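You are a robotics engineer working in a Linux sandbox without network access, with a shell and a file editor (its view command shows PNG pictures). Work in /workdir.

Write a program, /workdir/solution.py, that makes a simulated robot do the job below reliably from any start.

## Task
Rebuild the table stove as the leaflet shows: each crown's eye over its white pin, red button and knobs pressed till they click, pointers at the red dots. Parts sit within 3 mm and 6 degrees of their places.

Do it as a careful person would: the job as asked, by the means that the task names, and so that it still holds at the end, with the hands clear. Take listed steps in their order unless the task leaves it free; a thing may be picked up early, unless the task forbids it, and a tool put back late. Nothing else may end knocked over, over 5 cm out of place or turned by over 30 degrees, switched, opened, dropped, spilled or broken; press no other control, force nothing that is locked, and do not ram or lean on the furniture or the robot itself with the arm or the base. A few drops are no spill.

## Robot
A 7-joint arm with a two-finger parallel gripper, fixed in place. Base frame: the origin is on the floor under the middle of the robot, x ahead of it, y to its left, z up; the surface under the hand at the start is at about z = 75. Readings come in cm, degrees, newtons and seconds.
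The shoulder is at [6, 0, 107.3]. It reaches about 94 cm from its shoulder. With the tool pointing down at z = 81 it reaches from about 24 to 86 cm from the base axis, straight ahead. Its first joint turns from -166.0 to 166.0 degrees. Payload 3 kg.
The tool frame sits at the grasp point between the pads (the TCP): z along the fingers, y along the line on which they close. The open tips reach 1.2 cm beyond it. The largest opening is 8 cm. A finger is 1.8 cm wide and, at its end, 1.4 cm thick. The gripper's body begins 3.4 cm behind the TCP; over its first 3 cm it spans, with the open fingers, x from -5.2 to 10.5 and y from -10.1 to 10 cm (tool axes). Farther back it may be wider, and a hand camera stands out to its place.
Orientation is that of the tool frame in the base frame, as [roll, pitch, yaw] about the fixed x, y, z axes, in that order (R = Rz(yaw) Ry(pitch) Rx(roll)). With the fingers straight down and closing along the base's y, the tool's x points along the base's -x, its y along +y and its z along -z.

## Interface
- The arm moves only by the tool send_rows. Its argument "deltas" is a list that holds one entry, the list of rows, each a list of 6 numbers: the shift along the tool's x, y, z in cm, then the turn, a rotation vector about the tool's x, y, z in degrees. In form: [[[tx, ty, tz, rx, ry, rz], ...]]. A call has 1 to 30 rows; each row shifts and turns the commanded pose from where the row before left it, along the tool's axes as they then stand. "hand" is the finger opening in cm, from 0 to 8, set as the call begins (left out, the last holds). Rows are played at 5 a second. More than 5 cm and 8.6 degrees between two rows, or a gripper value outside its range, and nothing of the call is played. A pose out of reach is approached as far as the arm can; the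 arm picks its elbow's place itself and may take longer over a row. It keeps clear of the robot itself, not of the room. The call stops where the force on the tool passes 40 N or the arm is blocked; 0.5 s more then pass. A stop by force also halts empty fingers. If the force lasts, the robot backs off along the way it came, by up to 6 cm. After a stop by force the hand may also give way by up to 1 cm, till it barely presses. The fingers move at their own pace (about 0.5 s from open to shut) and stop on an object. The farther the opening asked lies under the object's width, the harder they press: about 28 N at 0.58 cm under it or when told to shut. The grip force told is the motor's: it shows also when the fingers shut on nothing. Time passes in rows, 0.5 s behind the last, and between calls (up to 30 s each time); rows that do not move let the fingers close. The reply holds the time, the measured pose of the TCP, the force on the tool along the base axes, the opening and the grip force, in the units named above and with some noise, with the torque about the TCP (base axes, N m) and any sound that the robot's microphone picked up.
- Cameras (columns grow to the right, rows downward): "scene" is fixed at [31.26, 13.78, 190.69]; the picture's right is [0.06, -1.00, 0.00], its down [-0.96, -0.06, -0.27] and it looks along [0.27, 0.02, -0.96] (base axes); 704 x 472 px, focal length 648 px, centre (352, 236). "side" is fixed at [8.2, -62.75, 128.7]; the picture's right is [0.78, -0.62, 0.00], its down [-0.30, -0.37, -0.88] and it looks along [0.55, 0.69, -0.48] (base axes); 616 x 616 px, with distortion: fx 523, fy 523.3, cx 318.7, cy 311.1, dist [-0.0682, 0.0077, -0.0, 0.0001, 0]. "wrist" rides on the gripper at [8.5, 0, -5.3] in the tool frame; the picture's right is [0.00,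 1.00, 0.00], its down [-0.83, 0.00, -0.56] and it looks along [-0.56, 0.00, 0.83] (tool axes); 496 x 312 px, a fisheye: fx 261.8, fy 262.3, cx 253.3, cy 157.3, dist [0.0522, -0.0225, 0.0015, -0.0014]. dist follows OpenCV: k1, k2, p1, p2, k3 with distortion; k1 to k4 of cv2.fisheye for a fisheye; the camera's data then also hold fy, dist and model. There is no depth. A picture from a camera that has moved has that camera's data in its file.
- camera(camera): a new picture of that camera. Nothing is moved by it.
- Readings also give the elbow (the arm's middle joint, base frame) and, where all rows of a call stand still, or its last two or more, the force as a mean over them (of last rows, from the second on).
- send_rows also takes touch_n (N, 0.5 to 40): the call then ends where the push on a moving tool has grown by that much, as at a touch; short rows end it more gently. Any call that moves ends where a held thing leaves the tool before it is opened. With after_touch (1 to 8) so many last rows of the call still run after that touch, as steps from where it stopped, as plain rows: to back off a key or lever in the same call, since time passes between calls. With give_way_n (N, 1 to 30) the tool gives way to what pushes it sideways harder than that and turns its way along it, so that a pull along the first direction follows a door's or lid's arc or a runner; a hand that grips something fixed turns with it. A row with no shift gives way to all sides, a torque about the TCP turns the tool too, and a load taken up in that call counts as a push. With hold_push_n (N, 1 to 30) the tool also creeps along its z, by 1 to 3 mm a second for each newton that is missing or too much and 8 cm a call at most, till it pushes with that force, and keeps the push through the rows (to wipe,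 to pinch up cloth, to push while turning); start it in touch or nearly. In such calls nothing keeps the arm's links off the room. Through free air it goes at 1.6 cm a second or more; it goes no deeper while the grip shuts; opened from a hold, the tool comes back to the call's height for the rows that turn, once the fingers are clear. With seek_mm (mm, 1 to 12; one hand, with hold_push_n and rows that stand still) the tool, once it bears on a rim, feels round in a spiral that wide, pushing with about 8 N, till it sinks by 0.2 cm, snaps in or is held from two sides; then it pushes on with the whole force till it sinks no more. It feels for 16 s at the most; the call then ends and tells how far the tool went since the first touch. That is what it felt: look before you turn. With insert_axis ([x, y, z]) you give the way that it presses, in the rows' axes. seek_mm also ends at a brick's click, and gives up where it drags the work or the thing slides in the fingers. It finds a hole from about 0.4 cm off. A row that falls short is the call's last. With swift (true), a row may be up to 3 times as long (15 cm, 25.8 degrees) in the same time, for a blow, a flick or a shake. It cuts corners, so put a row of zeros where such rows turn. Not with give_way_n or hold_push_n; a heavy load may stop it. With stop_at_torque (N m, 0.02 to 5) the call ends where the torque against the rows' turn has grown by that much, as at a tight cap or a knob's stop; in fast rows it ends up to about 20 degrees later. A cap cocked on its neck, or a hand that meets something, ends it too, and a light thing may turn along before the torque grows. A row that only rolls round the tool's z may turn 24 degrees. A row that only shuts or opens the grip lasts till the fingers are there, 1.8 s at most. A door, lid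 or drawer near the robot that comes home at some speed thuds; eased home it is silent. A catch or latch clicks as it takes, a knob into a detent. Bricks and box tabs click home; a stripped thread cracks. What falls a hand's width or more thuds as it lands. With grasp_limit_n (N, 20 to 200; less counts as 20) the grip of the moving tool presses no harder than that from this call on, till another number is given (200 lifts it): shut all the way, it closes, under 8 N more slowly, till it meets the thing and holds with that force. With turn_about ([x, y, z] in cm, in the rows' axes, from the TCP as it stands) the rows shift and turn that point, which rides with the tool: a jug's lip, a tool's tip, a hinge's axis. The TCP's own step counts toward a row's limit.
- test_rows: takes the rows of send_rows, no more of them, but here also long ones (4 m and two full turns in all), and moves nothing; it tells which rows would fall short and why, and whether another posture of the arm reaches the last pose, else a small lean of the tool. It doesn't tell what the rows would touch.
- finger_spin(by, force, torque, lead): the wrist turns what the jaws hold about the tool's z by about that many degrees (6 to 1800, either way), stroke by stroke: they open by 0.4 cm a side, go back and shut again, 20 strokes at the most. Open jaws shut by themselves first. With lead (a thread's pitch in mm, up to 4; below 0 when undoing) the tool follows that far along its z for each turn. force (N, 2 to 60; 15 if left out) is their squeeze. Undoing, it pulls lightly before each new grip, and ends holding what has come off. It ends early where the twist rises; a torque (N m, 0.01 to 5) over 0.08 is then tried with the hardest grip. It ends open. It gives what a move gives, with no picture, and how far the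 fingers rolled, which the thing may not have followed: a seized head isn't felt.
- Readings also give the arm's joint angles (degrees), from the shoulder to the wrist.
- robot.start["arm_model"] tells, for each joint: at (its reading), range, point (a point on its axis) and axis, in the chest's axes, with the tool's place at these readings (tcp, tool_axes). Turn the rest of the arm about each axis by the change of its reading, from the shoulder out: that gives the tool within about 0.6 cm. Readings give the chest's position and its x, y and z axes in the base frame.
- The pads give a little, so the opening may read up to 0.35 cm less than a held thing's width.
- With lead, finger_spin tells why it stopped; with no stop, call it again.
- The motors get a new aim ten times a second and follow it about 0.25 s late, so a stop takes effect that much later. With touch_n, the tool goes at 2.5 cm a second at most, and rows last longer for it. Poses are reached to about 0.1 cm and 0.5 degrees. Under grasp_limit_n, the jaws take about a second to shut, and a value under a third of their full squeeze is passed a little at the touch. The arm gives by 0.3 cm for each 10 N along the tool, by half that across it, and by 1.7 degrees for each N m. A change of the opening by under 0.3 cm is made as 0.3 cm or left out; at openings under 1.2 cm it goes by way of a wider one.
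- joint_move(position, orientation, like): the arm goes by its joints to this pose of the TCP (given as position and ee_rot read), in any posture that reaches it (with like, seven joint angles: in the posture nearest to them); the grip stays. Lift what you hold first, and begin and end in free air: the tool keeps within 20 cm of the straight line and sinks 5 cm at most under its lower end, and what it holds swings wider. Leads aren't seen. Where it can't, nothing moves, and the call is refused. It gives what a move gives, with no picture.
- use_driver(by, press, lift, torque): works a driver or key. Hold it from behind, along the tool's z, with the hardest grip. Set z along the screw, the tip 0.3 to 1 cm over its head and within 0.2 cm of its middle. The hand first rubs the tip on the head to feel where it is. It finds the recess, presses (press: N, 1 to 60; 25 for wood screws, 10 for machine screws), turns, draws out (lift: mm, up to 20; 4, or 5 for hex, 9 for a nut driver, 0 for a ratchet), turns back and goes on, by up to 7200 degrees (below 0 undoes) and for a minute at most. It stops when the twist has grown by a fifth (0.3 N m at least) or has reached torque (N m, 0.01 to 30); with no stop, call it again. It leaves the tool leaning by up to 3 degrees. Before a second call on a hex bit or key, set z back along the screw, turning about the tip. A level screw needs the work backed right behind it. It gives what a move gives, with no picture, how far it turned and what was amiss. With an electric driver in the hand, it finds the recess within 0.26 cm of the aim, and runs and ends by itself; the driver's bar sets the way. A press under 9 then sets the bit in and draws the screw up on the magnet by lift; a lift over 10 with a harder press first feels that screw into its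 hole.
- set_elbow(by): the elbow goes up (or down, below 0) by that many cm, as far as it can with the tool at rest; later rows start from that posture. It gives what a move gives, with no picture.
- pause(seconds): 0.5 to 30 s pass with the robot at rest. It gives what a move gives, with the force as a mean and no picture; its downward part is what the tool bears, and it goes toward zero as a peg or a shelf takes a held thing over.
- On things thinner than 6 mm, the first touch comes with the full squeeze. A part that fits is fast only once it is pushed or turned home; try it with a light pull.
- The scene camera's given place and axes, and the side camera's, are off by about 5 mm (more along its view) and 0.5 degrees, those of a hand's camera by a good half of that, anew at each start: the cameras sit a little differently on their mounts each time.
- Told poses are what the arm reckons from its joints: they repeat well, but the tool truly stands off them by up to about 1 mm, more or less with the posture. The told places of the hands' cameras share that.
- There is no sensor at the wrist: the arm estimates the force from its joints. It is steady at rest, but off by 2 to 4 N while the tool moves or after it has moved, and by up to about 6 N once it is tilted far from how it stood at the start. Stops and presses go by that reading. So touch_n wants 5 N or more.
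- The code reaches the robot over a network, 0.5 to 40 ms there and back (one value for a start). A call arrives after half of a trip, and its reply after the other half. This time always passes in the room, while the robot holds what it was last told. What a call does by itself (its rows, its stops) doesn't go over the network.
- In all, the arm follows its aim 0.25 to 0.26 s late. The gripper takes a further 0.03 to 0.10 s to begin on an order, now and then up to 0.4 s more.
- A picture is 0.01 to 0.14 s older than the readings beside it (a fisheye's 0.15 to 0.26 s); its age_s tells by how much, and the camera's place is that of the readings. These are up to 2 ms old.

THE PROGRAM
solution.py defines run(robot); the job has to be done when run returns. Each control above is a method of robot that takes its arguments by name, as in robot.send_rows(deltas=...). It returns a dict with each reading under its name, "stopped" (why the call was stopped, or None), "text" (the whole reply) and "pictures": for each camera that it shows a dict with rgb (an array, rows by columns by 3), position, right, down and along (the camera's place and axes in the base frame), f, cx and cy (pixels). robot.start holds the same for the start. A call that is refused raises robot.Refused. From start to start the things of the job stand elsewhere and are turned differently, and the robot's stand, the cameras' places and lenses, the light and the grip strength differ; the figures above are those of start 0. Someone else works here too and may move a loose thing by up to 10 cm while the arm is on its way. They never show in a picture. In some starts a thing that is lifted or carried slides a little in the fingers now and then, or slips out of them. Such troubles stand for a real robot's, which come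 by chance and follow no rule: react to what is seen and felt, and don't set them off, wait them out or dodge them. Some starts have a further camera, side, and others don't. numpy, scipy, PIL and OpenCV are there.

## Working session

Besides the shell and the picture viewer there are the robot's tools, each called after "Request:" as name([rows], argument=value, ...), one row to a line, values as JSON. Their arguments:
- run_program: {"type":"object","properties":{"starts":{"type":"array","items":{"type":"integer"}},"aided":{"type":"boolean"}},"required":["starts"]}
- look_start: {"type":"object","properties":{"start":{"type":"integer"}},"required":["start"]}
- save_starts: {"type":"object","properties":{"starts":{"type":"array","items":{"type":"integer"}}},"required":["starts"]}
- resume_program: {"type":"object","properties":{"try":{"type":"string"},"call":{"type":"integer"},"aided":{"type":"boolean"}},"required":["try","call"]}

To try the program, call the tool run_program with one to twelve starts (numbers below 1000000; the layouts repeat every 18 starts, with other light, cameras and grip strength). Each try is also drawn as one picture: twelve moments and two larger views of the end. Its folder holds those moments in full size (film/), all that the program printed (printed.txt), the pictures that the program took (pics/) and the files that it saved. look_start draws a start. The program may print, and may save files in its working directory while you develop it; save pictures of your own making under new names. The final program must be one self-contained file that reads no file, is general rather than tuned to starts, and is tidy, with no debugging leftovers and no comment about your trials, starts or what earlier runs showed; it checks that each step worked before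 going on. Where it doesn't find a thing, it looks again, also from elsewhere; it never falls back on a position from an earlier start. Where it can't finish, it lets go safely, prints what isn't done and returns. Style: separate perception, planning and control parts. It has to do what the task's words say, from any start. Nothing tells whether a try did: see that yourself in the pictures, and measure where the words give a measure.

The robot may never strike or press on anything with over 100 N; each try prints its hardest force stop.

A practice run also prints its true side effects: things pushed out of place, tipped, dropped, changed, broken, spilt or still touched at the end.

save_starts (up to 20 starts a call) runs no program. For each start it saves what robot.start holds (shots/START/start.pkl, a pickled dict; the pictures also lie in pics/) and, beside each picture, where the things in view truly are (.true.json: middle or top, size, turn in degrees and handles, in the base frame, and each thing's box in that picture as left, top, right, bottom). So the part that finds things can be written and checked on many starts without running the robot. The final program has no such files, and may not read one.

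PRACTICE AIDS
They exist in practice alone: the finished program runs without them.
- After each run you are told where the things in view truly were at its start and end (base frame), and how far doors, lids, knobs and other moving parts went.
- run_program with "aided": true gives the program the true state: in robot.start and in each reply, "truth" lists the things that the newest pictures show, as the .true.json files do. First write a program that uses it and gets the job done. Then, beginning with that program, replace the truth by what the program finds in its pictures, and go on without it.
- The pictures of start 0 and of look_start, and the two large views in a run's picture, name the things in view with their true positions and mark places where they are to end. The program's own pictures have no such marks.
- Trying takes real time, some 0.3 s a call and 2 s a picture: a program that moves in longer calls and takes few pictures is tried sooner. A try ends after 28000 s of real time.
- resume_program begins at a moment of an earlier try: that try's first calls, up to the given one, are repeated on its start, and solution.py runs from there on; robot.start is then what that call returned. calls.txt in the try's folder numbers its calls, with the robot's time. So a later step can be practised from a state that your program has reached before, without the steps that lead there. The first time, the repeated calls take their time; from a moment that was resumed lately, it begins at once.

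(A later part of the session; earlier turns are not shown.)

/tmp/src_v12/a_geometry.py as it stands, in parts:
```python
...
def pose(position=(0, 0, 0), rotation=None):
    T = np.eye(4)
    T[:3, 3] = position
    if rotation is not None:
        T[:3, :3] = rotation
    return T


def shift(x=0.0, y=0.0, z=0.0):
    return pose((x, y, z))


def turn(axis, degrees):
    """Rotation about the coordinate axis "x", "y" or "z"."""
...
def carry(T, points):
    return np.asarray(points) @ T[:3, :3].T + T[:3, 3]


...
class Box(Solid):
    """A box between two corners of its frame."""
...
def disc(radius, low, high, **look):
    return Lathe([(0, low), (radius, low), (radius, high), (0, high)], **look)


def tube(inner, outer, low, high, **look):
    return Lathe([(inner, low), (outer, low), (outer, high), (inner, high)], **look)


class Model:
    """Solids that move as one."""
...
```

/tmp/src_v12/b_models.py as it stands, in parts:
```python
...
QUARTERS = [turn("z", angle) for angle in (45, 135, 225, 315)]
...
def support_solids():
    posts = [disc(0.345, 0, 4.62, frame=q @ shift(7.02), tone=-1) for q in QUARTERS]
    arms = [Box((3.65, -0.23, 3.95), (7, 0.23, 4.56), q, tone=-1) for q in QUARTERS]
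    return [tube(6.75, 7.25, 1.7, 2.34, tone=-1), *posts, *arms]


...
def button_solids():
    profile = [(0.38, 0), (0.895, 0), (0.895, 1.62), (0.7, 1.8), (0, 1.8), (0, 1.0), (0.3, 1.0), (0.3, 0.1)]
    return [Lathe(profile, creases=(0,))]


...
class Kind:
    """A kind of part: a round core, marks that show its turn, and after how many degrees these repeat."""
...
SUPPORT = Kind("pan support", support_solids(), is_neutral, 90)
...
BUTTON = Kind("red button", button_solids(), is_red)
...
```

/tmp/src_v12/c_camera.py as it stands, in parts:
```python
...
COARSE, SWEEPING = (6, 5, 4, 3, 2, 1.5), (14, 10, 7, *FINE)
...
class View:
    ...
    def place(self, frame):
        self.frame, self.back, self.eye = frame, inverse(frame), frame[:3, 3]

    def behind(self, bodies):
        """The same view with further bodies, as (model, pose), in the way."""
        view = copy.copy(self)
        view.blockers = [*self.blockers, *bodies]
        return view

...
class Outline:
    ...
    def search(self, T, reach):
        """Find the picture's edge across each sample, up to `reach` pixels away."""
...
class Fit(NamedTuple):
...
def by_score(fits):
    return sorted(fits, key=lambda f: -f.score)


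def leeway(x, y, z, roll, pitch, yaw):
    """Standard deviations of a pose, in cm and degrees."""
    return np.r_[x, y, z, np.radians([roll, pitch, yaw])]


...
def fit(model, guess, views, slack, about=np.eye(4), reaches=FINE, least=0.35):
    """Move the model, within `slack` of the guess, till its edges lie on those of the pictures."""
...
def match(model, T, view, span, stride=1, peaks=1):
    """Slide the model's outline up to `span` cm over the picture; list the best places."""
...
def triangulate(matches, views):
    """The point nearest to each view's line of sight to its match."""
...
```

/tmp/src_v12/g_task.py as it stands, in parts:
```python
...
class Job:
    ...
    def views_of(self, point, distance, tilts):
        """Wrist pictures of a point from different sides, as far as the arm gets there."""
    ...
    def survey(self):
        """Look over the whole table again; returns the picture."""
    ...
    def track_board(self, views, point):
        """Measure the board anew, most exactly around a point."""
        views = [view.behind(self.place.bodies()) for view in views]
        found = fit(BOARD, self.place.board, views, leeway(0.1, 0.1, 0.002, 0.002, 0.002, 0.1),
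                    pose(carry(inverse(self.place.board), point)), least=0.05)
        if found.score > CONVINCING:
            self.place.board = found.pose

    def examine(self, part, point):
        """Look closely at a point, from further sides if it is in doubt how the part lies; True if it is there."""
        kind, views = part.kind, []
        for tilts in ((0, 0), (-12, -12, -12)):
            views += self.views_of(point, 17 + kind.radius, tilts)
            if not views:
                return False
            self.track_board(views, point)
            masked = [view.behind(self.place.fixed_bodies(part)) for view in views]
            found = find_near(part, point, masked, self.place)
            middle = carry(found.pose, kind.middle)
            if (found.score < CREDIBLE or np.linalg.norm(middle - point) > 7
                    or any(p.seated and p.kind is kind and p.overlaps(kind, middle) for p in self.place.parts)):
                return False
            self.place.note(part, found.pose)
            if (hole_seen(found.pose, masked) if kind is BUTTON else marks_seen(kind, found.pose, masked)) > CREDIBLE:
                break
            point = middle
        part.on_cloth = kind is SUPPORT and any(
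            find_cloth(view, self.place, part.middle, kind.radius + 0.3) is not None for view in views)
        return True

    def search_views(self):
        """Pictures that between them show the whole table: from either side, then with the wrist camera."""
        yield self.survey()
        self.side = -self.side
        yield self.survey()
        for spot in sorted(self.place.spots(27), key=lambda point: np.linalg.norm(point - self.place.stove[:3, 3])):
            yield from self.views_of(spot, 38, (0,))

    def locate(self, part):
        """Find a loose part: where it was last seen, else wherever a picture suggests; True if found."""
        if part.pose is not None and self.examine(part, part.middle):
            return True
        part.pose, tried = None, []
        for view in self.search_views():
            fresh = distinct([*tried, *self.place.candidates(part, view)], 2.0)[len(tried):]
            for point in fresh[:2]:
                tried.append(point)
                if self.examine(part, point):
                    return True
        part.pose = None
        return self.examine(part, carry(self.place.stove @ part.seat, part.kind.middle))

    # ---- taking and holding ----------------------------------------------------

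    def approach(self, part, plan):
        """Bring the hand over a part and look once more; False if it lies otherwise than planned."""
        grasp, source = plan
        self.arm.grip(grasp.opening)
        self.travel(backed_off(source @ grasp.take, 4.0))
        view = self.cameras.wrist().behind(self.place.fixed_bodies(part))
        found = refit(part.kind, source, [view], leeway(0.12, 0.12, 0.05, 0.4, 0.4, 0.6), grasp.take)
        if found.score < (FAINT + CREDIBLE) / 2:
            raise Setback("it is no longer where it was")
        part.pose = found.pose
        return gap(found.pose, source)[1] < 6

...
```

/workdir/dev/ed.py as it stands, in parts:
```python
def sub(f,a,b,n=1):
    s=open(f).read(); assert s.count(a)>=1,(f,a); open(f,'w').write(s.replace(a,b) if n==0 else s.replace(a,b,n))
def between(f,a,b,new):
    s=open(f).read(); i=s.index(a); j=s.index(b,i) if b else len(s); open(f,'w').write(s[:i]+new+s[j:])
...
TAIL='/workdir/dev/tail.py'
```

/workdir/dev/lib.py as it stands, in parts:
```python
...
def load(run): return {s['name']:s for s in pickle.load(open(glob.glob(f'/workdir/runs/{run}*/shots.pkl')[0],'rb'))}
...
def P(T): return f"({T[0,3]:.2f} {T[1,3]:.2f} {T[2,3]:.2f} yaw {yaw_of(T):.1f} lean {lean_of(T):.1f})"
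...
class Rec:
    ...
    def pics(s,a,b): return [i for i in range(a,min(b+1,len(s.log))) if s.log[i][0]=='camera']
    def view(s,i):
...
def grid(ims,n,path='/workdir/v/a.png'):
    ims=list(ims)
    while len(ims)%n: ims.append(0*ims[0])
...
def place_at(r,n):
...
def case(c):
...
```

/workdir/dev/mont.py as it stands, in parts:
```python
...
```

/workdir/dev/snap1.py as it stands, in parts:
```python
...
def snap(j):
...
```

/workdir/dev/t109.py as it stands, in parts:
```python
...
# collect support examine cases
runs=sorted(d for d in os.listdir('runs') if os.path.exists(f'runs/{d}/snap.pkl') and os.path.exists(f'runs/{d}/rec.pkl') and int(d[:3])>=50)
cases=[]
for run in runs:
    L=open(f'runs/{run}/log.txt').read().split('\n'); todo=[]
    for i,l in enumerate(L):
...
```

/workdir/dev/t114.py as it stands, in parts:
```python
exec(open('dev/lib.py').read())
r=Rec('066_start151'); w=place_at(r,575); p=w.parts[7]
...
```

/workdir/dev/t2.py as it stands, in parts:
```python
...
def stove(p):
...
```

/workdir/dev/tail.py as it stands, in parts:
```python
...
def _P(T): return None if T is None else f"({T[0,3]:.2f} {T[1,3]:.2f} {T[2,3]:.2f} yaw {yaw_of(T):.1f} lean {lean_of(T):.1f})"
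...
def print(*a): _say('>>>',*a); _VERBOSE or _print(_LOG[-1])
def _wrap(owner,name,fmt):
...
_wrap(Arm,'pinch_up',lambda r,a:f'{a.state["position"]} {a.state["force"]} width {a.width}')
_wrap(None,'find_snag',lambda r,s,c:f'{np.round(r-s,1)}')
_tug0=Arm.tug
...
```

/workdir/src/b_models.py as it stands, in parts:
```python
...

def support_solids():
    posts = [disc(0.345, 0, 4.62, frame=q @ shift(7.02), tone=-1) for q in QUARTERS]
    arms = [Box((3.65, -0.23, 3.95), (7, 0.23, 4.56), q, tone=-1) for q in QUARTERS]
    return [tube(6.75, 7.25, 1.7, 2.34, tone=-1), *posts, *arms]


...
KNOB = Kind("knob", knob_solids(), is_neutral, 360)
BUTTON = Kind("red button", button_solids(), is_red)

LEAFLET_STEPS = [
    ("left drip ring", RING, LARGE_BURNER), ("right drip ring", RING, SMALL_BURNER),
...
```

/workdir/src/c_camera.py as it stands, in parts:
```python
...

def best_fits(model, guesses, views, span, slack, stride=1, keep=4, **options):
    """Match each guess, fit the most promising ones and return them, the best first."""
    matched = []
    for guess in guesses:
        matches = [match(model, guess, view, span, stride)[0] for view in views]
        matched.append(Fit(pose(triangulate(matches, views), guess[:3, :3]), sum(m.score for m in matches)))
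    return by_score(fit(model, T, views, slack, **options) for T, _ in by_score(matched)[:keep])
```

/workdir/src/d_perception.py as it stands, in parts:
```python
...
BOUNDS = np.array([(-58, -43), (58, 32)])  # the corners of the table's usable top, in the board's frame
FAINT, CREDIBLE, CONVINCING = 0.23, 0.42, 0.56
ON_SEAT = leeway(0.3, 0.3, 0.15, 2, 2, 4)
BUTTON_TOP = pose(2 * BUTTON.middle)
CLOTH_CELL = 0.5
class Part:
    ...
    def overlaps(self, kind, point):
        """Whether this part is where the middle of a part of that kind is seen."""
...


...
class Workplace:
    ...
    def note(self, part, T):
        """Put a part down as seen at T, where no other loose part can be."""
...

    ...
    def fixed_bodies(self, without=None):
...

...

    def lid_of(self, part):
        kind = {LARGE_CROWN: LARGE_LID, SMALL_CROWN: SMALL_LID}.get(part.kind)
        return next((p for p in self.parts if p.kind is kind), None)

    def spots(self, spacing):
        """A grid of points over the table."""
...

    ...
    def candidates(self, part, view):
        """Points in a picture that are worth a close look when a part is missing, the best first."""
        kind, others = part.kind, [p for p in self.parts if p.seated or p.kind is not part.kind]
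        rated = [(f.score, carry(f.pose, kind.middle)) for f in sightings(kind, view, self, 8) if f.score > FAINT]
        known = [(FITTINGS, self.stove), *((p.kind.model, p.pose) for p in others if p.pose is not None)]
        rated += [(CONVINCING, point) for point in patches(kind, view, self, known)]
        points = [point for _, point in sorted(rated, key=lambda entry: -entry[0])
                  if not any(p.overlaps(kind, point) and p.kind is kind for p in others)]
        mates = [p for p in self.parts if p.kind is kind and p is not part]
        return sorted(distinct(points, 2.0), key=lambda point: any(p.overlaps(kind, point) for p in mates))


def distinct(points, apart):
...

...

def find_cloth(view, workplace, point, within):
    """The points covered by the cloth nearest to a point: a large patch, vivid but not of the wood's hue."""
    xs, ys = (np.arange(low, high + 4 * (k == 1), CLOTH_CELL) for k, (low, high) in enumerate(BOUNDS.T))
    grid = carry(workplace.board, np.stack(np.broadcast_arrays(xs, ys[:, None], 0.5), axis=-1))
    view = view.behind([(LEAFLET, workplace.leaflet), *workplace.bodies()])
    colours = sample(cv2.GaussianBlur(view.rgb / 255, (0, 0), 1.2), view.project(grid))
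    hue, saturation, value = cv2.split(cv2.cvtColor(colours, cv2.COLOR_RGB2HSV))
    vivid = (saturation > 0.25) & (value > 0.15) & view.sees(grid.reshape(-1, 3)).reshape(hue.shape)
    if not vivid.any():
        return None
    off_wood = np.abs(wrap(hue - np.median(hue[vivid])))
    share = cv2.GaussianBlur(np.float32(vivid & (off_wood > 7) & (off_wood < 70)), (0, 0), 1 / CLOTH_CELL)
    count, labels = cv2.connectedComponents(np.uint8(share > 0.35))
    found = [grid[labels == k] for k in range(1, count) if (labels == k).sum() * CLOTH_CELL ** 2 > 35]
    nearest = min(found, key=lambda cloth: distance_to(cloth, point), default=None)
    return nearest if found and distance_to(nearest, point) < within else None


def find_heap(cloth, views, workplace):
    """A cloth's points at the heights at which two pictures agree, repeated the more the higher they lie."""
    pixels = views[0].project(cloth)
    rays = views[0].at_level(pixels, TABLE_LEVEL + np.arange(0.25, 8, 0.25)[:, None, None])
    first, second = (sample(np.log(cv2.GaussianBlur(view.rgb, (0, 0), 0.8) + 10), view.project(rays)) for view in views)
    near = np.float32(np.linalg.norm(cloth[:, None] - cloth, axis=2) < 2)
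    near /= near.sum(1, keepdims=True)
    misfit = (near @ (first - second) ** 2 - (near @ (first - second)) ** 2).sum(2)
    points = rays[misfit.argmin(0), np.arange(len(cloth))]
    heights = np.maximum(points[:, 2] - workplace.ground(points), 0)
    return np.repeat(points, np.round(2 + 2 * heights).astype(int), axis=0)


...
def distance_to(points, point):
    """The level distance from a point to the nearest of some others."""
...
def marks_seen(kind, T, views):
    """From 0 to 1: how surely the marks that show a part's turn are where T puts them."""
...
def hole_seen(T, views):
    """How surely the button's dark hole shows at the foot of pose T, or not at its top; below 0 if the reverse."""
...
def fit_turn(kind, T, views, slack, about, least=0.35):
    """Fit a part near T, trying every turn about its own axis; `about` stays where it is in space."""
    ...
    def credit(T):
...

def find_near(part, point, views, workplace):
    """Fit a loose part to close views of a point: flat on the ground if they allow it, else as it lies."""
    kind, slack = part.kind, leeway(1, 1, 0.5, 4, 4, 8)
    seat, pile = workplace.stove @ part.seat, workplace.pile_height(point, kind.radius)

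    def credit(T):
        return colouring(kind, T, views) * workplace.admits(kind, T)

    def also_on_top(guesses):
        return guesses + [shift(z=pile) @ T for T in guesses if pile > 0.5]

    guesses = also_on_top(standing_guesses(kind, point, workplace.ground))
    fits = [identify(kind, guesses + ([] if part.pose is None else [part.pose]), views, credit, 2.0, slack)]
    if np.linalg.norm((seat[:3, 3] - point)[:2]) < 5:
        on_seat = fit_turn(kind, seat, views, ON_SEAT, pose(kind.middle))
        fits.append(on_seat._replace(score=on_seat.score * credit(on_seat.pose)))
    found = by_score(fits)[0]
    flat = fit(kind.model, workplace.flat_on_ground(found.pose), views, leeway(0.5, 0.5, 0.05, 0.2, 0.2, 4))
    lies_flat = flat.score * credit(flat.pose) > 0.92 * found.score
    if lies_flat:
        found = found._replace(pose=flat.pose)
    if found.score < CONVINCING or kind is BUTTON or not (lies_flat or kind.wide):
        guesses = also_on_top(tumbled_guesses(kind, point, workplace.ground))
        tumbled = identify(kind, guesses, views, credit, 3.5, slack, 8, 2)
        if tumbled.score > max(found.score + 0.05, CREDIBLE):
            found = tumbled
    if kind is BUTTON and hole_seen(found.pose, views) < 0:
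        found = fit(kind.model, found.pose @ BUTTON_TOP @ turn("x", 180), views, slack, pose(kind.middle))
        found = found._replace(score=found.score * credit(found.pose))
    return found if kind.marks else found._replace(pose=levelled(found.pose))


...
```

View /workdir/v/a.png

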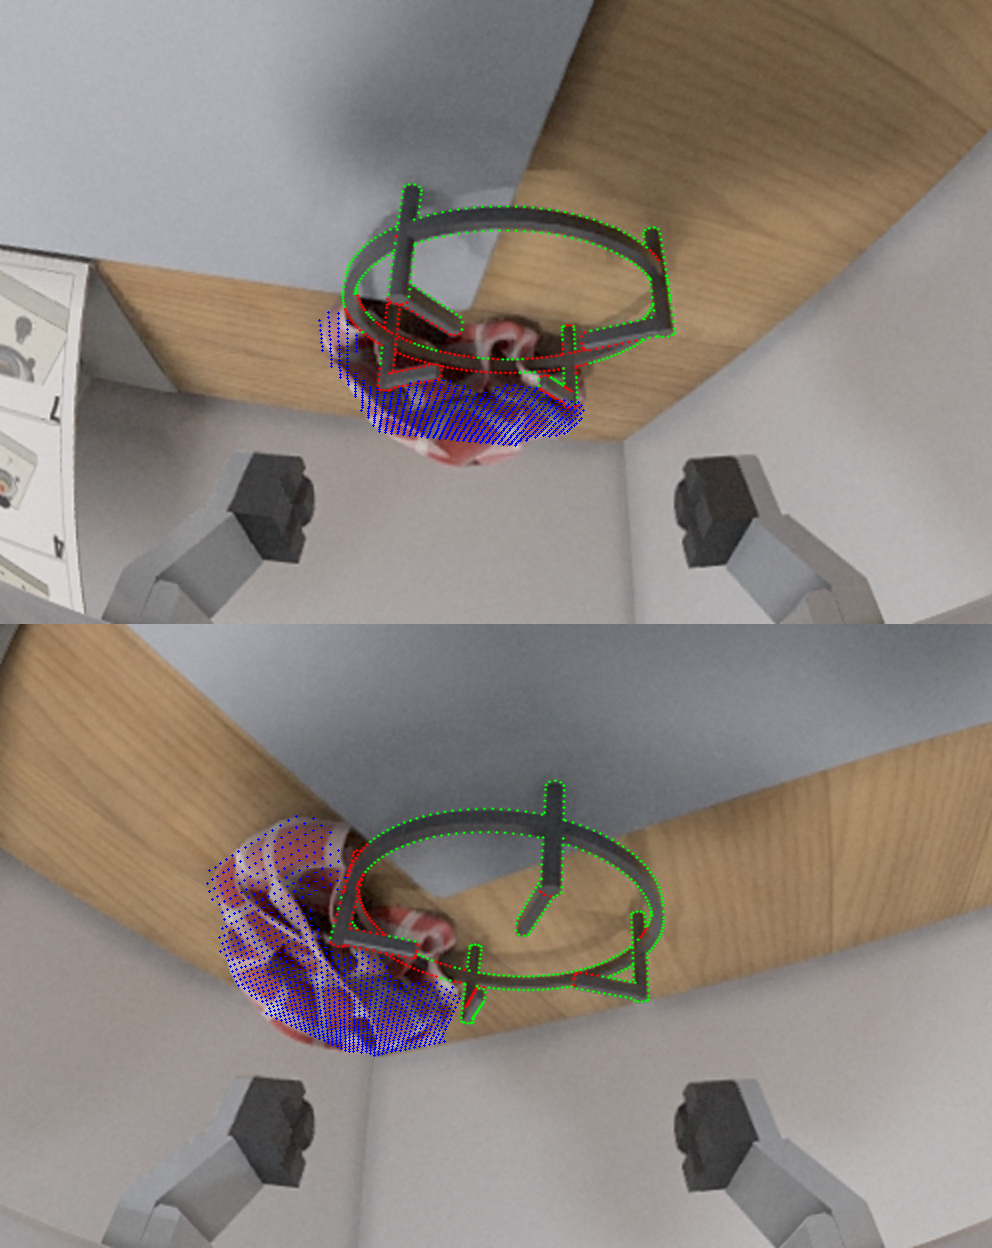

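```bash
cd /workdir; export OMP_NUM_THREADS=1 OPENBLAS_NUM_THREADS=1; cat > dev/t115.py <<'E'
exec(open('dev/lib.py').read())
import inspect
src=open('src/d_perception.py').read(); a=src.index('def find_cloth'); b=src.index('def find_heap')
new=src[a:b].replace('def find_cloth','def find_cloth2').replace("count, labels = cv2.connectedComponents(np.uint8(share > 0.35))","count, labels = cv2.connectedComponents(cv2.dilate(np.uint8(share > 0.35), np.ones((7, 7))))\n    labels=labels*(share>0.35)")
exec(new)
runs=sorted(d for d in os.listdir('runs') if os.path.exists(f'runs/{d}/snap.pkl') and os.path.exists(f'runs/{d}/rec.pkl') and int(d[:3])>=61)
for run in runs[int(sys.argv[1])::2]:
    txt=open(f'runs/{run}/log.txt').read()
    ms=re.findall(r'#(\d+) t\d+ examine (left|right) pan support at \[(.*?)\] -> True',txt)
    r=Rec(run)
    for n,side,pt in ms:
        n=int(n); w=place_at(r,n); p=w.parts[6+(side=='right')]; ids=r.pics(max(1,n-12),n)[-2:]
        try: views=[r.view(i) for i in ids]
        except Exception: continue
        pt=np.array(pt.split(),float)
        m=re.search(rf'#{n} t\d+ examine {side} pan support at .*? -> True \((\S+) (\S+) (\S+) yaw (\S+) lean (\S+)\)',txt); x,y,z,yaw,lean=map(float,m.groups())
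        masked=[v.behind(w.fixed_bodies(p)) for v in views]
        f=fit(SUPPORT.model,shift(x,y,z)@turn('z',yaw),masked,leeway(.1,.1,.1,10,10,2),reaches=SWEEPING)
        if f.score<0.42: f=find_near(p,pt,masked,w)
        w.note(p,f.pose)
        def d(fn):
            cs=[fn(v,w,p.middle,30) for v in views]; return [99 if c is None else round(float(distance_to(c,p.middle)),1) for c in cs]
        a,b=d(find_cloth),d(find_cloth2)
        if min(a+b)<12: print(run,n,side,round(f.score,2),a,b,'CHANGED' if (min(a)<7.55)!=(min(b)<7.55) else '',flush=True)
E
time (python dev/t115.py 0 > /tmp/o0 2>&1 &  python dev/t115.py 1 > /tmp/o1 2>&1; wait); cat /tmp/o0 /tmp/o1 | sort
```

```text
061_start25 240 left 0.56 [3.1, 4.0] [3.1, 4.0] 
061_start25 279 left 0.6 [3.5, 3.5] [3.5, 3.5] 
061_start25 312 left 0.54 [2.7, 2.4] [2.7, 2.4] 
061_start25 377 left 0.61 [8.1, 6.6] [8.1, 6.6] 
061_start25 614 right 0.72 [8.0, 8.1] [8.0, 8.1] 
061_start37 250 left 0.72 [9.1, 9.6] [9.1, 9.6] 
061_start37 287 right 0.68 [5.2, 4.1] [5.2, 4.1] 
061_start37 357 right 0.47 [2.9, 2.4] [2.9, 2.4] 
061_start37 379 right 0.48 [2.7, 2.3] [2.7, 2.3] 
061_start37 421 right 0.53 [4.3, 4.4] [4.3, 4.4] 
061_start38 276 left 0.74 [9.0, 10.4] [9.0, 7.5] CHANGED
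061_start51 239 left 0.78 [9.1, 10.6] [9.1, 8.0] 
061_start51 276 right 0.76 [5.5, 6.2] [5.5, 6.2] 
061_start51 346 right 0.73 [4.6, 4.8] [4.6, 4.8] 
061_start51 379 right 0.53 [3.9, 4.0] [3.9, 4.0] 
061_start51 423 right 0.6 [4.3, 4.3] [4.3, 4.3] 
061_start51 466 right 0.64 [15.5, 15.7] [7.8, 15.7] 
061_start55 245 left 0.75 [9.1, 10.6] [9.1, 7.6] 
061_start55 280 right 0.66 [5.4, 4.2] [5.4, 4.2] 
061_start55 360 right 0.52 [3.1, 3.5] [3.1, 3.5] 
061_start55 406 right 0.51 [3.1, 3.3] [3.1, 3.3] 
061_start55 448 right 0.61 [10.8, 11.3] [10.8, 11.3] 
061_start56 268 left 0.76 [9.2, 9.2] [9.2, 9.2] 
061_start56 306 right 0.68 [4.6, 4.6] [4.6, 4.6] 
061_start56 345 right 0.74 [4.2, 3.4] [4.2, 3.4] 
061_start56 379 right 0.53 [2.6, 1.7] [2.6, 1.7] 
061_start56 425 right 0.64 [6.7, 6.9] [6.7, 6.9] 
061_start69 242 left 0.77 [9.0, 10.8] [9.0, 8.5] 
061_start69 280 right 0.77 [5.4, 6.3] [5.4, 6.3] 
061_start69 319 right 0.74 [7.1, 6.0] [7.1, 5.5] 
061_start69 391 right 0.74 [4.7, 4.8] [4.7, 4.8] 
061_start69 424 right 0.53 [3.8, 3.5] [3.8, 3.5] 
061_start69 466 right 0.64 [11.1, 99] [11.1, 99] 
061_start97 240 left 0.58 [3.0, 3.9] [3.0, 3.9] 
061_start97 279 left 0.63 [3.5, 3.8] [3.5, 3.8] 
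061_start97 312 left 0.54 [2.8, 2.3] [2.8, 2.3] 
061_start97 379 left 0.52 [5.1, 5.1] [5.1, 5.1] 
061_start97 433 left 0.7 [9.0, 9.1] [9.0, 9.1] 
061_start97 547 right 0.71 [8.3, 8.3] [8.3, 8.3] 
062_start38 251 right 0.67 [4.5, 7.2] [4.5, 5.1] 
062_start38 290 right 0.72 [4.0, 3.5] [4.0, 3.5] 
062_start38 333 right 0.51 [4.7, 4.6] [4.7, 4.6] 
062_start38 388 right 0.6 [5.5, 5.9] [5.5, 5.9] 
063_start108 312 right 0.76 [9.1, 9.2] [9.1, 9.2] 
063_start109 240 left 0.73 [9.3, 10.9] [9.3, 10.9] 
063_start109 276 right 0.66 [5.2, 4.1] [5.2, 4.1] 
063_start109 355 right 0.48 [3.3, 3.8] [3.3, 3.8] 
063_start109 403 right 0.62 [9.9, 10.9] [9.9, 10.9] 
063_start110 293 left 0.75 [9.1, 9.4] [9.1, 9.4] 
063_start110 330 right 0.66 [4.2, 4.6] [4.2, 4.6] 
063_start110 369 right 0.71 [4.5, 3.5] [4.5, 3.5] 
063_start110 412 right 0.57 [2.6, 2.5] [2.6, 2.5] 
063_start110 455 right 0.64 [8.4, 9.2] [8.4, 9.2] 
063_start111 240 left 0.74 [9.4, 9.0] [9.4, 9.0] 
063_start111 279 right 0.78 [9.1, 9.1] [9.1, 9.1] 
063_start111 301 right 0.75 [11.2, 11.1] [11.2, 11.1] 
063_start112 304 right 0.76 [9.1, 10.7] [9.1, 8.1] 
063_start113 270 left 0.79 [9.1, 9.3] [9.1, 9.3] 
063_start113 307 right 0.78 [8.2, 8.5] [8.2, 8.5] 
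063_start114 241 left 0.76 [8.7, 9.1] [8.7, 9.1] 
063_start114 277 right 0.8 [8.7, 9.7] [8.7, 9.7] 
063_start115 264 left 0.58 [3.0, 3.9] [3.0, 3.9] 
063_start115 303 left 0.64 [3.1, 3.3] [3.1, 3.3] 
063_start115 336 left 0.51 [2.7, 2.5] [2.7, 2.5] 
063_start115 381 left 0.55 [3.2, 3.7] [3.2, 3.7] 
063_start115 432 left 0.77 [8.1, 7.8] [8.1, 7.8] 
063_start115 461 left 0.7 [8.8, 8.3] [8.8, 8.3] 
063_start115 482 left 0.7 [9.0, 9.4] [9.0, 9.4] 
063_start116 276 left 0.78 [9.1, 9.0] [9.1, 9.0] 
063_start116 313 right 0.79 [8.2, 8.3] [8.2, 8.3] 
064_start117 240 left 0.8 [9.1, 9.6] [9.1, 9.6] 
064_start117 278 right 0.81 [11.7, 11.7] [11.7, 11.7] 
064_start118 280 left 0.77 [9.0, 10.8] [9.0, 7.9] 
064_start118 317 right 0.83 [11.5, 11.2] [11.5, 11.2] 
064_start119 238 left 0.76 [8.9, 9.6] [8.9, 9.6] 
064_start119 274 right 0.81 [8.5, 7.7] [8.5, 7.7] 
064_start120 240 left 0.75 [9.3, 10.8] [9.3, 10.8] 
064_start120 276 right 0.8 [11.7, 11.7] [11.7, 11.7] 
064_start121 251 left 0.73 [9.1, 10.6] [9.1, 8.1] 
064_start121 288 right 0.77 [9.0, 9.0] [9.0, 9.0] 
064_start122 254 left 0.77 [9.0, 9.5] [9.0, 9.5] 
064_start122 291 right 0.79 [9.1, 9.1] [9.1, 9.1] 
064_start123 264 left 0.78 [9.2, 11.0] [9.2, 8.6] 
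064_start123 300 right 0.77 [5.3, 6.1] [5.3, 6.1] 
064_start123 369 right 0.76 [6.4, 7.2] [6.4, 7.2] 
064_start123 401 right 0.53 [4.4, 3.3] [4.4, 3.3] 
064_start123 423 right 0.54 [4.5, 3.3] [4.5, 3.3] 
064_start123 465 right 0.56 [5.3, 4.4] [5.3, 4.4] 
064_start124 240 left 0.77 [9.6, 9.2] [9.6, 9.2] 
064_start124 274 right 0.81 [9.1, 10.3] [9.1, 10.3] 
064_start125 293 right 0.8 [8.5, 8.5] [8.5, 8.5] 
065_start126 275 right 0.78 [9.1, 9.3] [9.1, 9.3] 
065_start127 137 left 0.78 [9.3, 9.6] [9.3, 9.6] 
065_start127 339 right 0.64 [5.3, 4.2] [5.3, 4.2] 
065_start127 378 right 0.7 [4.0, 4.9] [4.0, 4.9] 
065_start127 452 right 0.44 [4.5, 6.0] [4.5, 6.0] 
065_start127 495 right 0.68 [9.7, 99] [9.7, 99] 
065_start128 274 left 0.78 [8.9, 10.7] [8.9, 10.7] 
065_start128 310 right 0.71 [4.3, 4.8] [4.3, 4.8] 
065_start128 349 right 0.71 [3.6, 2.7] [3.6, 2.7] 
065_start128 384 right 0.53 [1.9, 1.9] [1.9, 1.9] 
065_start128 438 right 0.67 [10.6, 11.2] [10.6, 11.2] 
065_start129 269 left 0.78 [9.2, 9.4] [9.2, 9.4] 
065_start129 306 right 0.81 [9.0, 9.0] [9.0, 9.0] 
065_start130 271 right 0.73 [9.2, 10.5] [9.2, 8.2] 
065_start131 271 left 0.74 [9.1, 9.3] [9.1, 9.3] 
065_start131 306 right 0.77 [8.1, 8.5] [8.1, 8.5] 
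065_start132 238 left 0.74 [9.5, 8.5] [9.5, 8.5] 
065_start132 274 right 0.77 [8.6, 9.6] [8.6, 9.6] 
065_start133 264 left 0.56 [3.1, 4.2] [3.1, 4.2] 
065_start133 303 left 0.6 [3.4, 3.5] [3.4, 3.5] 
065_start133 336 left 0.52 [2.5, 2.0] [2.5, 2.0] 
065_start133 389 left 0.53 [5.3, 5.2] [5.3, 5.2] 
065_start133 431 left 0.58 [8.4, 8.4] [8.4, 8.4] 
065_start133 594 right 0.71 [8.4, 8.1] [8.4, 8.1] 
065_start134 283 left 0.76 [9.3, 10.7] [9.3, 7.8] 
065_start134 318 right 0.82 [8.0, 8.3] [8.0, 8.3] 
065_start135 236 left 0.79 [9.3, 10.0] [9.3, 10.0] 
065_start135 272 right 0.83 [11.6, 12.0] [11.6, 12.0] 
065_start136 303 left 0.77 [9.1, 9.1] [9.1, 9.1] 
065_start136 340 right 0.79 [11.3, 11.0] [11.3, 11.0] 
065_start137 265 left 0.77 [9.3, 9.9] [9.3, 9.9] 
065_start137 302 right 0.77 [8.6, 7.6] [8.6, 7.0] CHANGED
066_start145 240 left 0.78 [9.3, 10.8] [9.3, 8.3] 
066_start145 277 right 0.69 [5.3, 4.1] [5.3, 4.1] 
066_start145 321 right 0.71 [4.1, 4.9] [4.1, 4.9] 
066_start145 427 right 0.46 [3.3, 2.8] [3.3, 2.8] 
066_start145 469 right 0.53 [4.3, 3.8] [4.3, 3.8] 
066_start146 302 left 0.73 [8.9, 10.6] [8.9, 7.9] 
066_start146 339 right 0.65 [4.4, 4.5] [4.4, 4.5] 
066_start146 437 right 0.68 [4.4, 3.1] [4.4, 3.1] 
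066_start146 471 right 0.48 [2.5, 1.5] [2.5, 1.5] 
066_start146 513 right 0.6 [7.7, 8.2] [7.7, 8.2] 
066_start150 238 left 0.73 [8.6, 9.1] [8.6, 9.1] 
066_start150 274 right 0.75 [8.7, 9.7] [8.7, 9.7] 
066_start151 266 left 0.58 [2.9, 4.2] [2.9, 4.2] 
066_start151 338 left 0.64 [3.6, 3.1] [3.6, 3.1] 
066_start151 372 left 0.53 [2.5, 2.4] [2.5, 2.4] 
066_start151 432 left 0.77 [8.4, 8.0] [8.4, 8.0] 
066_start151 464 left 0.76 [8.8, 8.3] [8.8, 8.3] 
066_start151 575 right 0.59 [8.6, 7.3] [8.6, 3.2] 
066_start159 268 left 0.79 [9.3, 9.8] [9.3, 9.8] 
066_start159 306 right 0.76 [5.6, 5.9] [5.6, 5.9] 
066_start159 410 right 0.74 [6.1, 7.4] [6.1, 7.4] 
066_start159 443 right 0.55 [4.0, 3.0] [4.0, 3.0] 
066_start159 465 right 0.55 [3.6, 3.1] [3.6, 3.1] 
real	0m44.252s
user	1m11.122s
sys	0m1.215s
```

```bash
cd /workdir; export OMP_NUM_THREADS=1 OPENBLAS_NUM_THREADS=1; cat dev/ed.py; cat > /tmp/e.py <<'E'
exec(open('dev/ed.py').read())
sub(B,'''def support_solids():
    posts = [disc(0.345, 0, 4.62, frame=q @ shift(7.02), tone=-1) for q in QUARTERS]
    arms = [Box((3.65, -0.23, 3.95), (7, 0.23, 4.56), q, tone=-1) for q in QUARTERS]
    return [tube(6.75, 7.25, 1.7, 2.34, tone=-1), *posts, *arms]
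''','''def support_solids(tone=-1):
    posts = [disc(0.345, 0, 4.62, frame=q @ shift(7.02), tone=tone) for q in QUARTERS]
    arms = [Box((3.65, -0.23, 3.95), (7, 0.23, 4.56), q, tone=tone) for q in QUARTERS]
    return [tube(6.75, 7.25, 1.7, 2.34, tone=tone), *posts, *arms]
''')
sub(B,'''BUTTON = Kind("red button", button_solids(), is_red)
''','''BUTTON = Kind("red button", button_solids(), is_red)
GLINTING_SUPPORT = Model(support_solids(tone=0))
''')
between(C,'def best_fits(',None,'') if False else None
s=open(C).read(); i=s.index('def best_fits(')
open(C,'w').write(s[:i]+'''def best_matches(model, guesses, views, span, stride, keep):
    """Match each guess in all views and return the most promising places in space."""
    matched = []
    for guess in guesses:
        matches = [match(model, guess, view, span, stride)[0] for view in views]
        matched.append(Fit(pose(triangulate(matches, views), guess[:3, :3]), sum(m.score for m in matches)))
    return [T for T, _ in by_score(matched)[:keep]]


def best_fits(model, guesses, views, span, slack, stride=1, keep=4, **options):
    """Fit the guesses that match best and return them, the best first."""
    starts = best_matches(model, guesses, views, span, stride, keep)
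    return by_score(fit(model, T, views, slack, **options) for T in starts)
''')
sub(D,'''    count, labels = cv2.connectedComponents(np.uint8(share > 0.35))
    found = [grid[labels == k] for k in range(1, count) if (labels == k).sum() * CLOTH_CELL ** 2 > 35]
''','''    count, labels = cv2.connectedComponents(cv2.dilate(np.uint8(share > 0.35), np.ones((7, 7))))  # across shadows
    found = [grid[(labels == k) & (share > 0.35)] for k in range(1, count)]
    found = [cloth for cloth in found if len(cloth) * CLOTH_CELL ** 2 > 35]
''')
sub(D,'''def find_near(part, point, views, workplace):''','''def find_slipped_support(guesses, views, slack):
    """Fit a pan support that may have slid and sunk over the table's edge, where it glints against the floor."""
    about, starts = pose(SUPPORT.middle), best_matches(SUPPORT.core, guesses, views, 4.5, 2, 6)
    ring = best_fits(SUPPORT.core, starts, views, 1.5, slack, keep=3, about=about, reaches=SWEEPING)[0]
    return fit(GLINTING_SUPPORT, fit_turn(SUPPORT, ring.pose, views, slack, about).pose, views, slack, about, SWEEPING)


def find_near(part, point, views, workplace):''')
sub(D,'''    def also_on_top(guesses):
''','''    def weighed(found):
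        return found._replace(score=found.score * credit(found.pose))

    def also_on_top(guesses):
''')
sub(D,'''        on_seat = fit_turn(kind, seat, views, ON_SEAT, pose(kind.middle))
        fits.append(on_seat._replace(score=on_seat.score * credit(on_seat.pose)))
    found = by_score(fits)[0]
''','''        fits.append(weighed(fit_turn(kind, seat, views, ON_SEAT, pose(kind.middle))))
    found = by_score(fits)[0]
''')
sub(D,'''    lies_flat = flat.score * credit(flat.pose) > 0.92 * found.score
    if lies_flat:
        found = found._replace(pose=flat.pose)
''','''    lies_flat = weighed(flat).score > 0.92 * found.score
    if lies_flat:
        found = found._replace(pose=flat.pose)
    if kind is SUPPORT and found.score < CONVINCING:
        found = by_score([found, weighed(find_slipped_support(guesses, views, slack))])[0]
''')
sub(D,'''        found = fit(kind.model, found.pose @ BUTTON_TOP @ turn("x", 180), views, slack, pose(kind.middle))
        found = found._replace(score=found.score * credit(found.pose))
''','''        found = weighed(fit(kind.model, found.pose @ BUTTON_TOP @ turn("x", 180), views, slack, pose(kind.middle)))
''')
between(G,'    def examine(self, part, point):','    # ---- taking and holding','''    def examine(self, part, point):
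        """Look closely at a point, from further sides if it is in doubt how the part lies; True if it is there."""
        kind, views = part.kind, []
        least = DOUBTFUL if self.maybe_caught(part) else CREDIBLE
        for tilts in ((0, 0), (-12, -12, -12)):
            views += self.views_of(point, 17 + kind.radius, tilts)
            if not views:
                return False
            self.track_board(views, point)
            masked = [view.behind(self.place.fixed_bodies(part)) for view in views]
            found = find_near(part, point, masked, self.place)
            middle = carry(found.pose, kind.middle)
            if (found.score < least or np.linalg.norm(middle - point) > 7
                    or any(p.seated and p.kind is kind and p.overlaps(kind, middle) for p in self.place.parts)):
                return False
            self.place.note(part, found.pose)
            if (hole_seen(found.pose, masked) if kind is BUTTON else marks_seen(kind, found.pose, masked)) > CREDIBLE:
                break
            point = middle
        within = kind.radius + (0.3 if self.tangle else -0.7)
        part.on_cloth = kind is SUPPORT and any(
            find_cloth(view, self.place, part.middle, within) is not None for view in views)
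        return True

    def maybe_caught(self, part):
        return self.tangle is not None and part.kind is SUPPORT

    def search_views(self, nearby):
        """Pictures of some likely points, then of the whole table: from either side and with the wrist camera."""
        for point in nearby:
            yield from self.views_of(point, 38, (0,))
        yield self.survey()
        self.side = -self.side
        yield self.survey()
        for spot in sorted(self.place.spots(27), key=lambda point: np.linalg.norm(point - self.place.stove[:3, 3])):
            yield from self.views_of(spot, 38, (0,))

    def locate(self, part):
        """Find a loose part: where it was last seen, else wherever a picture suggests; True if found."""
        nearby, tried = [], []
        if part.pose is not None:
            if self.examine(part, part.middle):
                return True
            if self.maybe_caught(part):  # then its mate won't do in its stead
                nearby = [part.middle, self.tangle.cloth]
                tried = [p.middle for p in self.place.parts if p.kind is SUPPORT and p is not part and p.pose is not None]
        part.pose = None
        for view in self.search_views(nearby):
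            fresh = distinct([*tried, *self.place.candidates(part, view)], 2.0)[len(tried):]
            for point in fresh[:2]:
                tried.append(point)
                if self.examine(part, point):
                    return True
        part.pose = None
        return self.examine(part, carry(self.place.stove @ part.seat, part.kind.middle))

''')
sub(G,"if found.score < (FAINT + CREDIBLE) / 2:","if found.score < DOUBTFUL:")
sub(D,"FAINT, CREDIBLE, CONVINCING = 0.23, 0.42, 0.56","FAINT, DOUBTFUL, CREDIBLE, CONVINCING = 0.23, 0.325, 0.42, 0.56  # shares of a model's edges that are confirmed")
E
python /tmp/e.py; awk 'length>120{print FILENAME": "FNR}' src/*.py; grep -n "def examine" -A3 src/g_task.py; grep -n "taking and holding" -B3 -A2 src/g_task.py
```

```text
def sub(f,a,b,n=1):
    s=open(f).read(); assert s.count(a)>=1,(f,a); open(f,'w').write(s.replace(a,b) if n==0 else s.replace(a,b,n))
def between(f,a,b,new):
    s=open(f).read(); i=s.index(a); j=s.index(b,i) if b else len(s); open(f,'w').write(s[:i]+new+s[j:])
A,B,C,D,E,F,G=[f'/workdir/src/{x}.py' for x in ('a_geometry','b_models','c_camera','d_perception','e_planning','f_control','g_task')]
TAIL='/workdir/dev/tail.py'
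src/g_task.py: 203
158:    def examine(self, part, point):
159-        """Look closely at a point, from further sides if it is in doubt how the part lies; True if it is there."""
160-        kind, views = part.kind, []
161-        least = DOUBTFUL if self.maybe_caught(part) else CREDIBLE
211-        part.pose = None
212-        return self.examine(part, carry(self.place.stove @ part.seat, part.kind.middle))
213-
214:    # ---- taking and holding ----------------------------------------------------
215-
216-    def approach(self, part, plan):
```

```bash
cd /workdir; export OMP_NUM_THREADS=1 OPENBLAS_NUM_THREADS=1; cat > /tmp/e.py <<'E'
exec(open('dev/ed.py').read())
sub(G,"tried = [p.middle for p in self.place.parts if p.kind is SUPPORT and p is not part and p.pose is not None]","tried = [mate.middle for mate in self.place.mates(part) if mate.pose is not None]")
sub(D,'''    def lid_of(self, part):''','''    def mates(self, part):
        return [p for p in self.parts if p.kind is part.kind and p is not part]

    def lid_of(self, part):''')
sub(D,'''        mates = [p for p in self.parts if p.kind is kind and p is not part]
        return sorted(distinct(points, 2.0), key=lambda point: any(p.overlaps(kind, point) for p in mates))''','''        return sorted(distinct(points, 2.0), key=lambda point: any(p.overlaps(kind, point) for p in self.mates(part)))''')
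sub(TAIL,"_wrap(None,'find_snag'","_wrap(None,'find_slipped_support',lambda r,*a:f'{r.score:.2f} {_P(r.pose)}')\n_wrap(None,'find_snag'")
E
python /tmp/e.py; awk 'length>120{print FILENAME": "FNR}' src/*.py
cat > dev/t116.py <<'E'
exec(open('dev/lib.py').read())
cases=pickle.load(open('/tmp/supcases.pkl','rb'))
for c in cases[int(sys.argv[1])::2]:
    w,p,views=case(c); t=time.time()
    f=find_near(p,c['pt'],views,w)
    print(c['run'],c['n'],c['ok'],c['sc'],f'new {f.score:.2f} marks {marks_seen(SUPPORT,f.pose,views):.2f}',P(f.pose),round(time.time()-t,1),flush=True)
E
(python dev/t116.py 0 > /tmp/o0 2>&1 &  python dev/t116.py 1 > /tmp/o1 2>&1; wait); cat /tmp/o0 /tmp/o1 | sort
```

```text
050_start7 100 True 0.47 new 0.51 marks 0.51 (40.32 51.71 75.08 yaw 44.8 lean 0.2) 5.9
050_start7 49 True 0.5 new 0.53 marks 0.56 (40.32 51.74 75.09 yaw 44.8 lean 0.1) 6.0
050_start7 75 True 0.49 new 0.53 marks 0.50 (40.33 51.73 75.10 yaw 44.7 lean 0.1) 5.9
051_start7 147 False 0.06 new 0.02 marks 0.04 (33.70 49.80 79.42 yaw -1.5 lean 7.9) 6.6
051_start7 90 True 0.48 new 0.58 marks 0.42 (27.49 52.16 74.22 yaw 0.2 lean 14.3) 2.5
052_start7 177 False 0.13 new 0.73 marks 0.54 (27.46 46.57 74.09 yaw 0.2 lean 12.2) 2.7
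052_start7 49 True 0.51 new 0.53 marks 0.56 (40.32 51.81 75.10 yaw 44.9 lean 0.1) 6.0
052_start7 92 True 0.47 new 0.58 marks 0.42 (27.33 52.21 74.23 yaw 0.3 lean 15.0) 2.5
053_start19 355 True 0.45 new 0.60 marks 0.41 (27.47 -25.84 74.07 yaw 0.7 lean 12.4) 2.9
053_start19 397 True 0.51 new 0.64 marks 0.48 (27.81 -25.45 74.13 yaw 0.0 lean 11.8) 2.5
053_start20 372 True 0.48 new 0.64 marks 0.43 (32.19 -30.71 74.05 yaw 0.6 lean 12.8) 2.6
053_start25 521 False 0.07 new 0.12 marks 0.06 (64.36 -26.39 84.59 yaw 1.2 lean 12.6) 6.6
054_start25 320 True 0.48 new 0.61 marks 0.44 (27.55 52.74 74.37 yaw 0.0 lean 17.1) 2.6
054_start25 409 False 0.06 new 0.07 marks 0.03 (34.18 50.70 77.75 yaw 2.4 lean 23.9) 6.1
055_start25 363 False 0.08 new 0.70 marks 0.60 (33.13 56.25 75.04 yaw 75.3 lean 0.2) 2.5
055_start25 483 False 0.22 new 0.54 marks 0.37 (28.07 49.58 74.19 yaw 0.3 lean 12.3) 6.1
055_start25 495 True 0.49 new 0.66 marks 0.44 (28.06 49.61 74.13 yaw 0.2 lean 12.1) 2.7
055_start25 543 False 0.06 new 0.03 marks 0.03 (31.06 49.44 75.03 yaw 0.9 lean 8.9) 5.8
055_start25 555 False 0.32 new 0.32 marks 0.29 (38.07 53.44 75.05 yaw 85.0 lean 0.0) 5.9
055_start25 715 False 0.12 new 0.03 marks 0.04 (53.69 65.14 76.06 yaw -0.1 lean 15.0) 6.1
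055_start25 746 False 0.13 new 0.14 marks 0.07 (83.91 12.42 82.83 yaw 1.4 lean 14.0) 6.2
055_start25 758 False 0.09 new 0.07 marks 0.08 (57.83 0.57 78.12 yaw 3.3 lean 23.5) 8.2
055_start25 777 False 0.05 new 0.05 marks 0.02 (34.40 -36.92 77.43 yaw 0.3 lean 2.1) 6.5
055_start25 783 False 0.08 new 0.02 marks 0.08 (89.24 -18.11 74.88 yaw -3.3 lean 0.0) 6.1
055_start25 792 False 0.11 new 0.06 marks 0.04 (51.76 61.05 81.05 yaw 1.1 lean 17.5) 6.5
055_start25 813 False 0.09 new 0.05 marks 0.10 (94.09 -1.89 69.30 yaw 1.9 lean 12.8) 5.8
055_start25 819 False 0.07 new 0.11 marks 0.04 (54.46 31.55 90.38 yaw 2.6 lean 7.4) 7.2
055_start25 831 False 0.07 new 0.11 marks 0.04 (51.86 -12.32 89.88 yaw -2.7 lean 13.0) 8.0
055_start43 357 True 0.51 new 0.57 marks 0.43 (27.40 52.17 74.08 yaw 83.6 lean 13.5) 2.7
055_start79 281 True 0.51 new 0.54 marks 0.53 (40.53 52.10 75.16 yaw 45.1 lean 0.2) 6.0
061_start37 357 True 0.47 new 0.64 marks 0.43 (27.50 -26.56 74.20 yaw -1.8 lean 12.8) 2.7
061_start37 379 True 0.48 new 0.64 marks 0.44 (27.49 -26.52 74.20 yaw -1.5 lean 12.8) 2.8
061_start55 360 True 0.48 new 0.62 marks 0.46 (27.27 -25.86 74.15 yaw 0.1 lean 13.3) 2.7
061_start55 406 True 0.51 new 0.61 marks 0.49 (27.68 -25.71 74.19 yaw 3.5 lean 12.4) 2.6
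061_start97 421 False 0.28 new 0.77 marks 0.49 (27.82 47.40 74.02 yaw 0.3 lean 11.6) 2.5
062_start38 209 False 0.06 new 0.75 marks 0.75 (41.57 55.85 75.09 yaw 61.2 lean 0.1) 2.5
062_start38 333 True 0.46 new 0.65 marks 0.46 (32.45 -30.91 74.09 yaw -0.5 lean 12.3) 2.5
063_start109 355 True 0.44 new 0.58 marks 0.41 (27.48 -25.83 74.25 yaw -0.1 lean 13.2) 2.6
063_start110 412 True 0.49 new 0.57 marks 0.48 (32.21 -30.52 74.11 yaw 179.6 lean 13.7) 1.3
063_start115 336 True 0.51 new 0.63 marks 0.43 (27.24 52.71 74.44 yaw -1.1 lean 18.8) 2.6
063_start115 423 False 0.16 new 0.16 marks 0.13 (27.97 50.21 74.20 yaw -1.5 lean 8.7) 6.1
064_start125 244 False 0.1 new 0.79 marks 0.70 (64.15 54.91 76.24 yaw 82.2 lean 0.2) 2.6
065_start127 452 True 0.44 new 0.62 marks 0.43 (27.54 -26.03 74.13 yaw -2.5 lean 12.3) 2.6
066_start145 427 True 0.47 new 0.64 marks 0.44 (27.49 -25.70 74.16 yaw -0.7 lean 13.5) 2.6
066_start146 471 True 0.48 new 0.66 marks 0.44 (32.35 -31.01 74.08 yaw 0.7 lean 13.7) 2.7
066_start151 423 False 0.32 new 0.69 marks 0.49 (28.01 52.85 74.19 yaw 0.0 lean 11.1) 2.5
```

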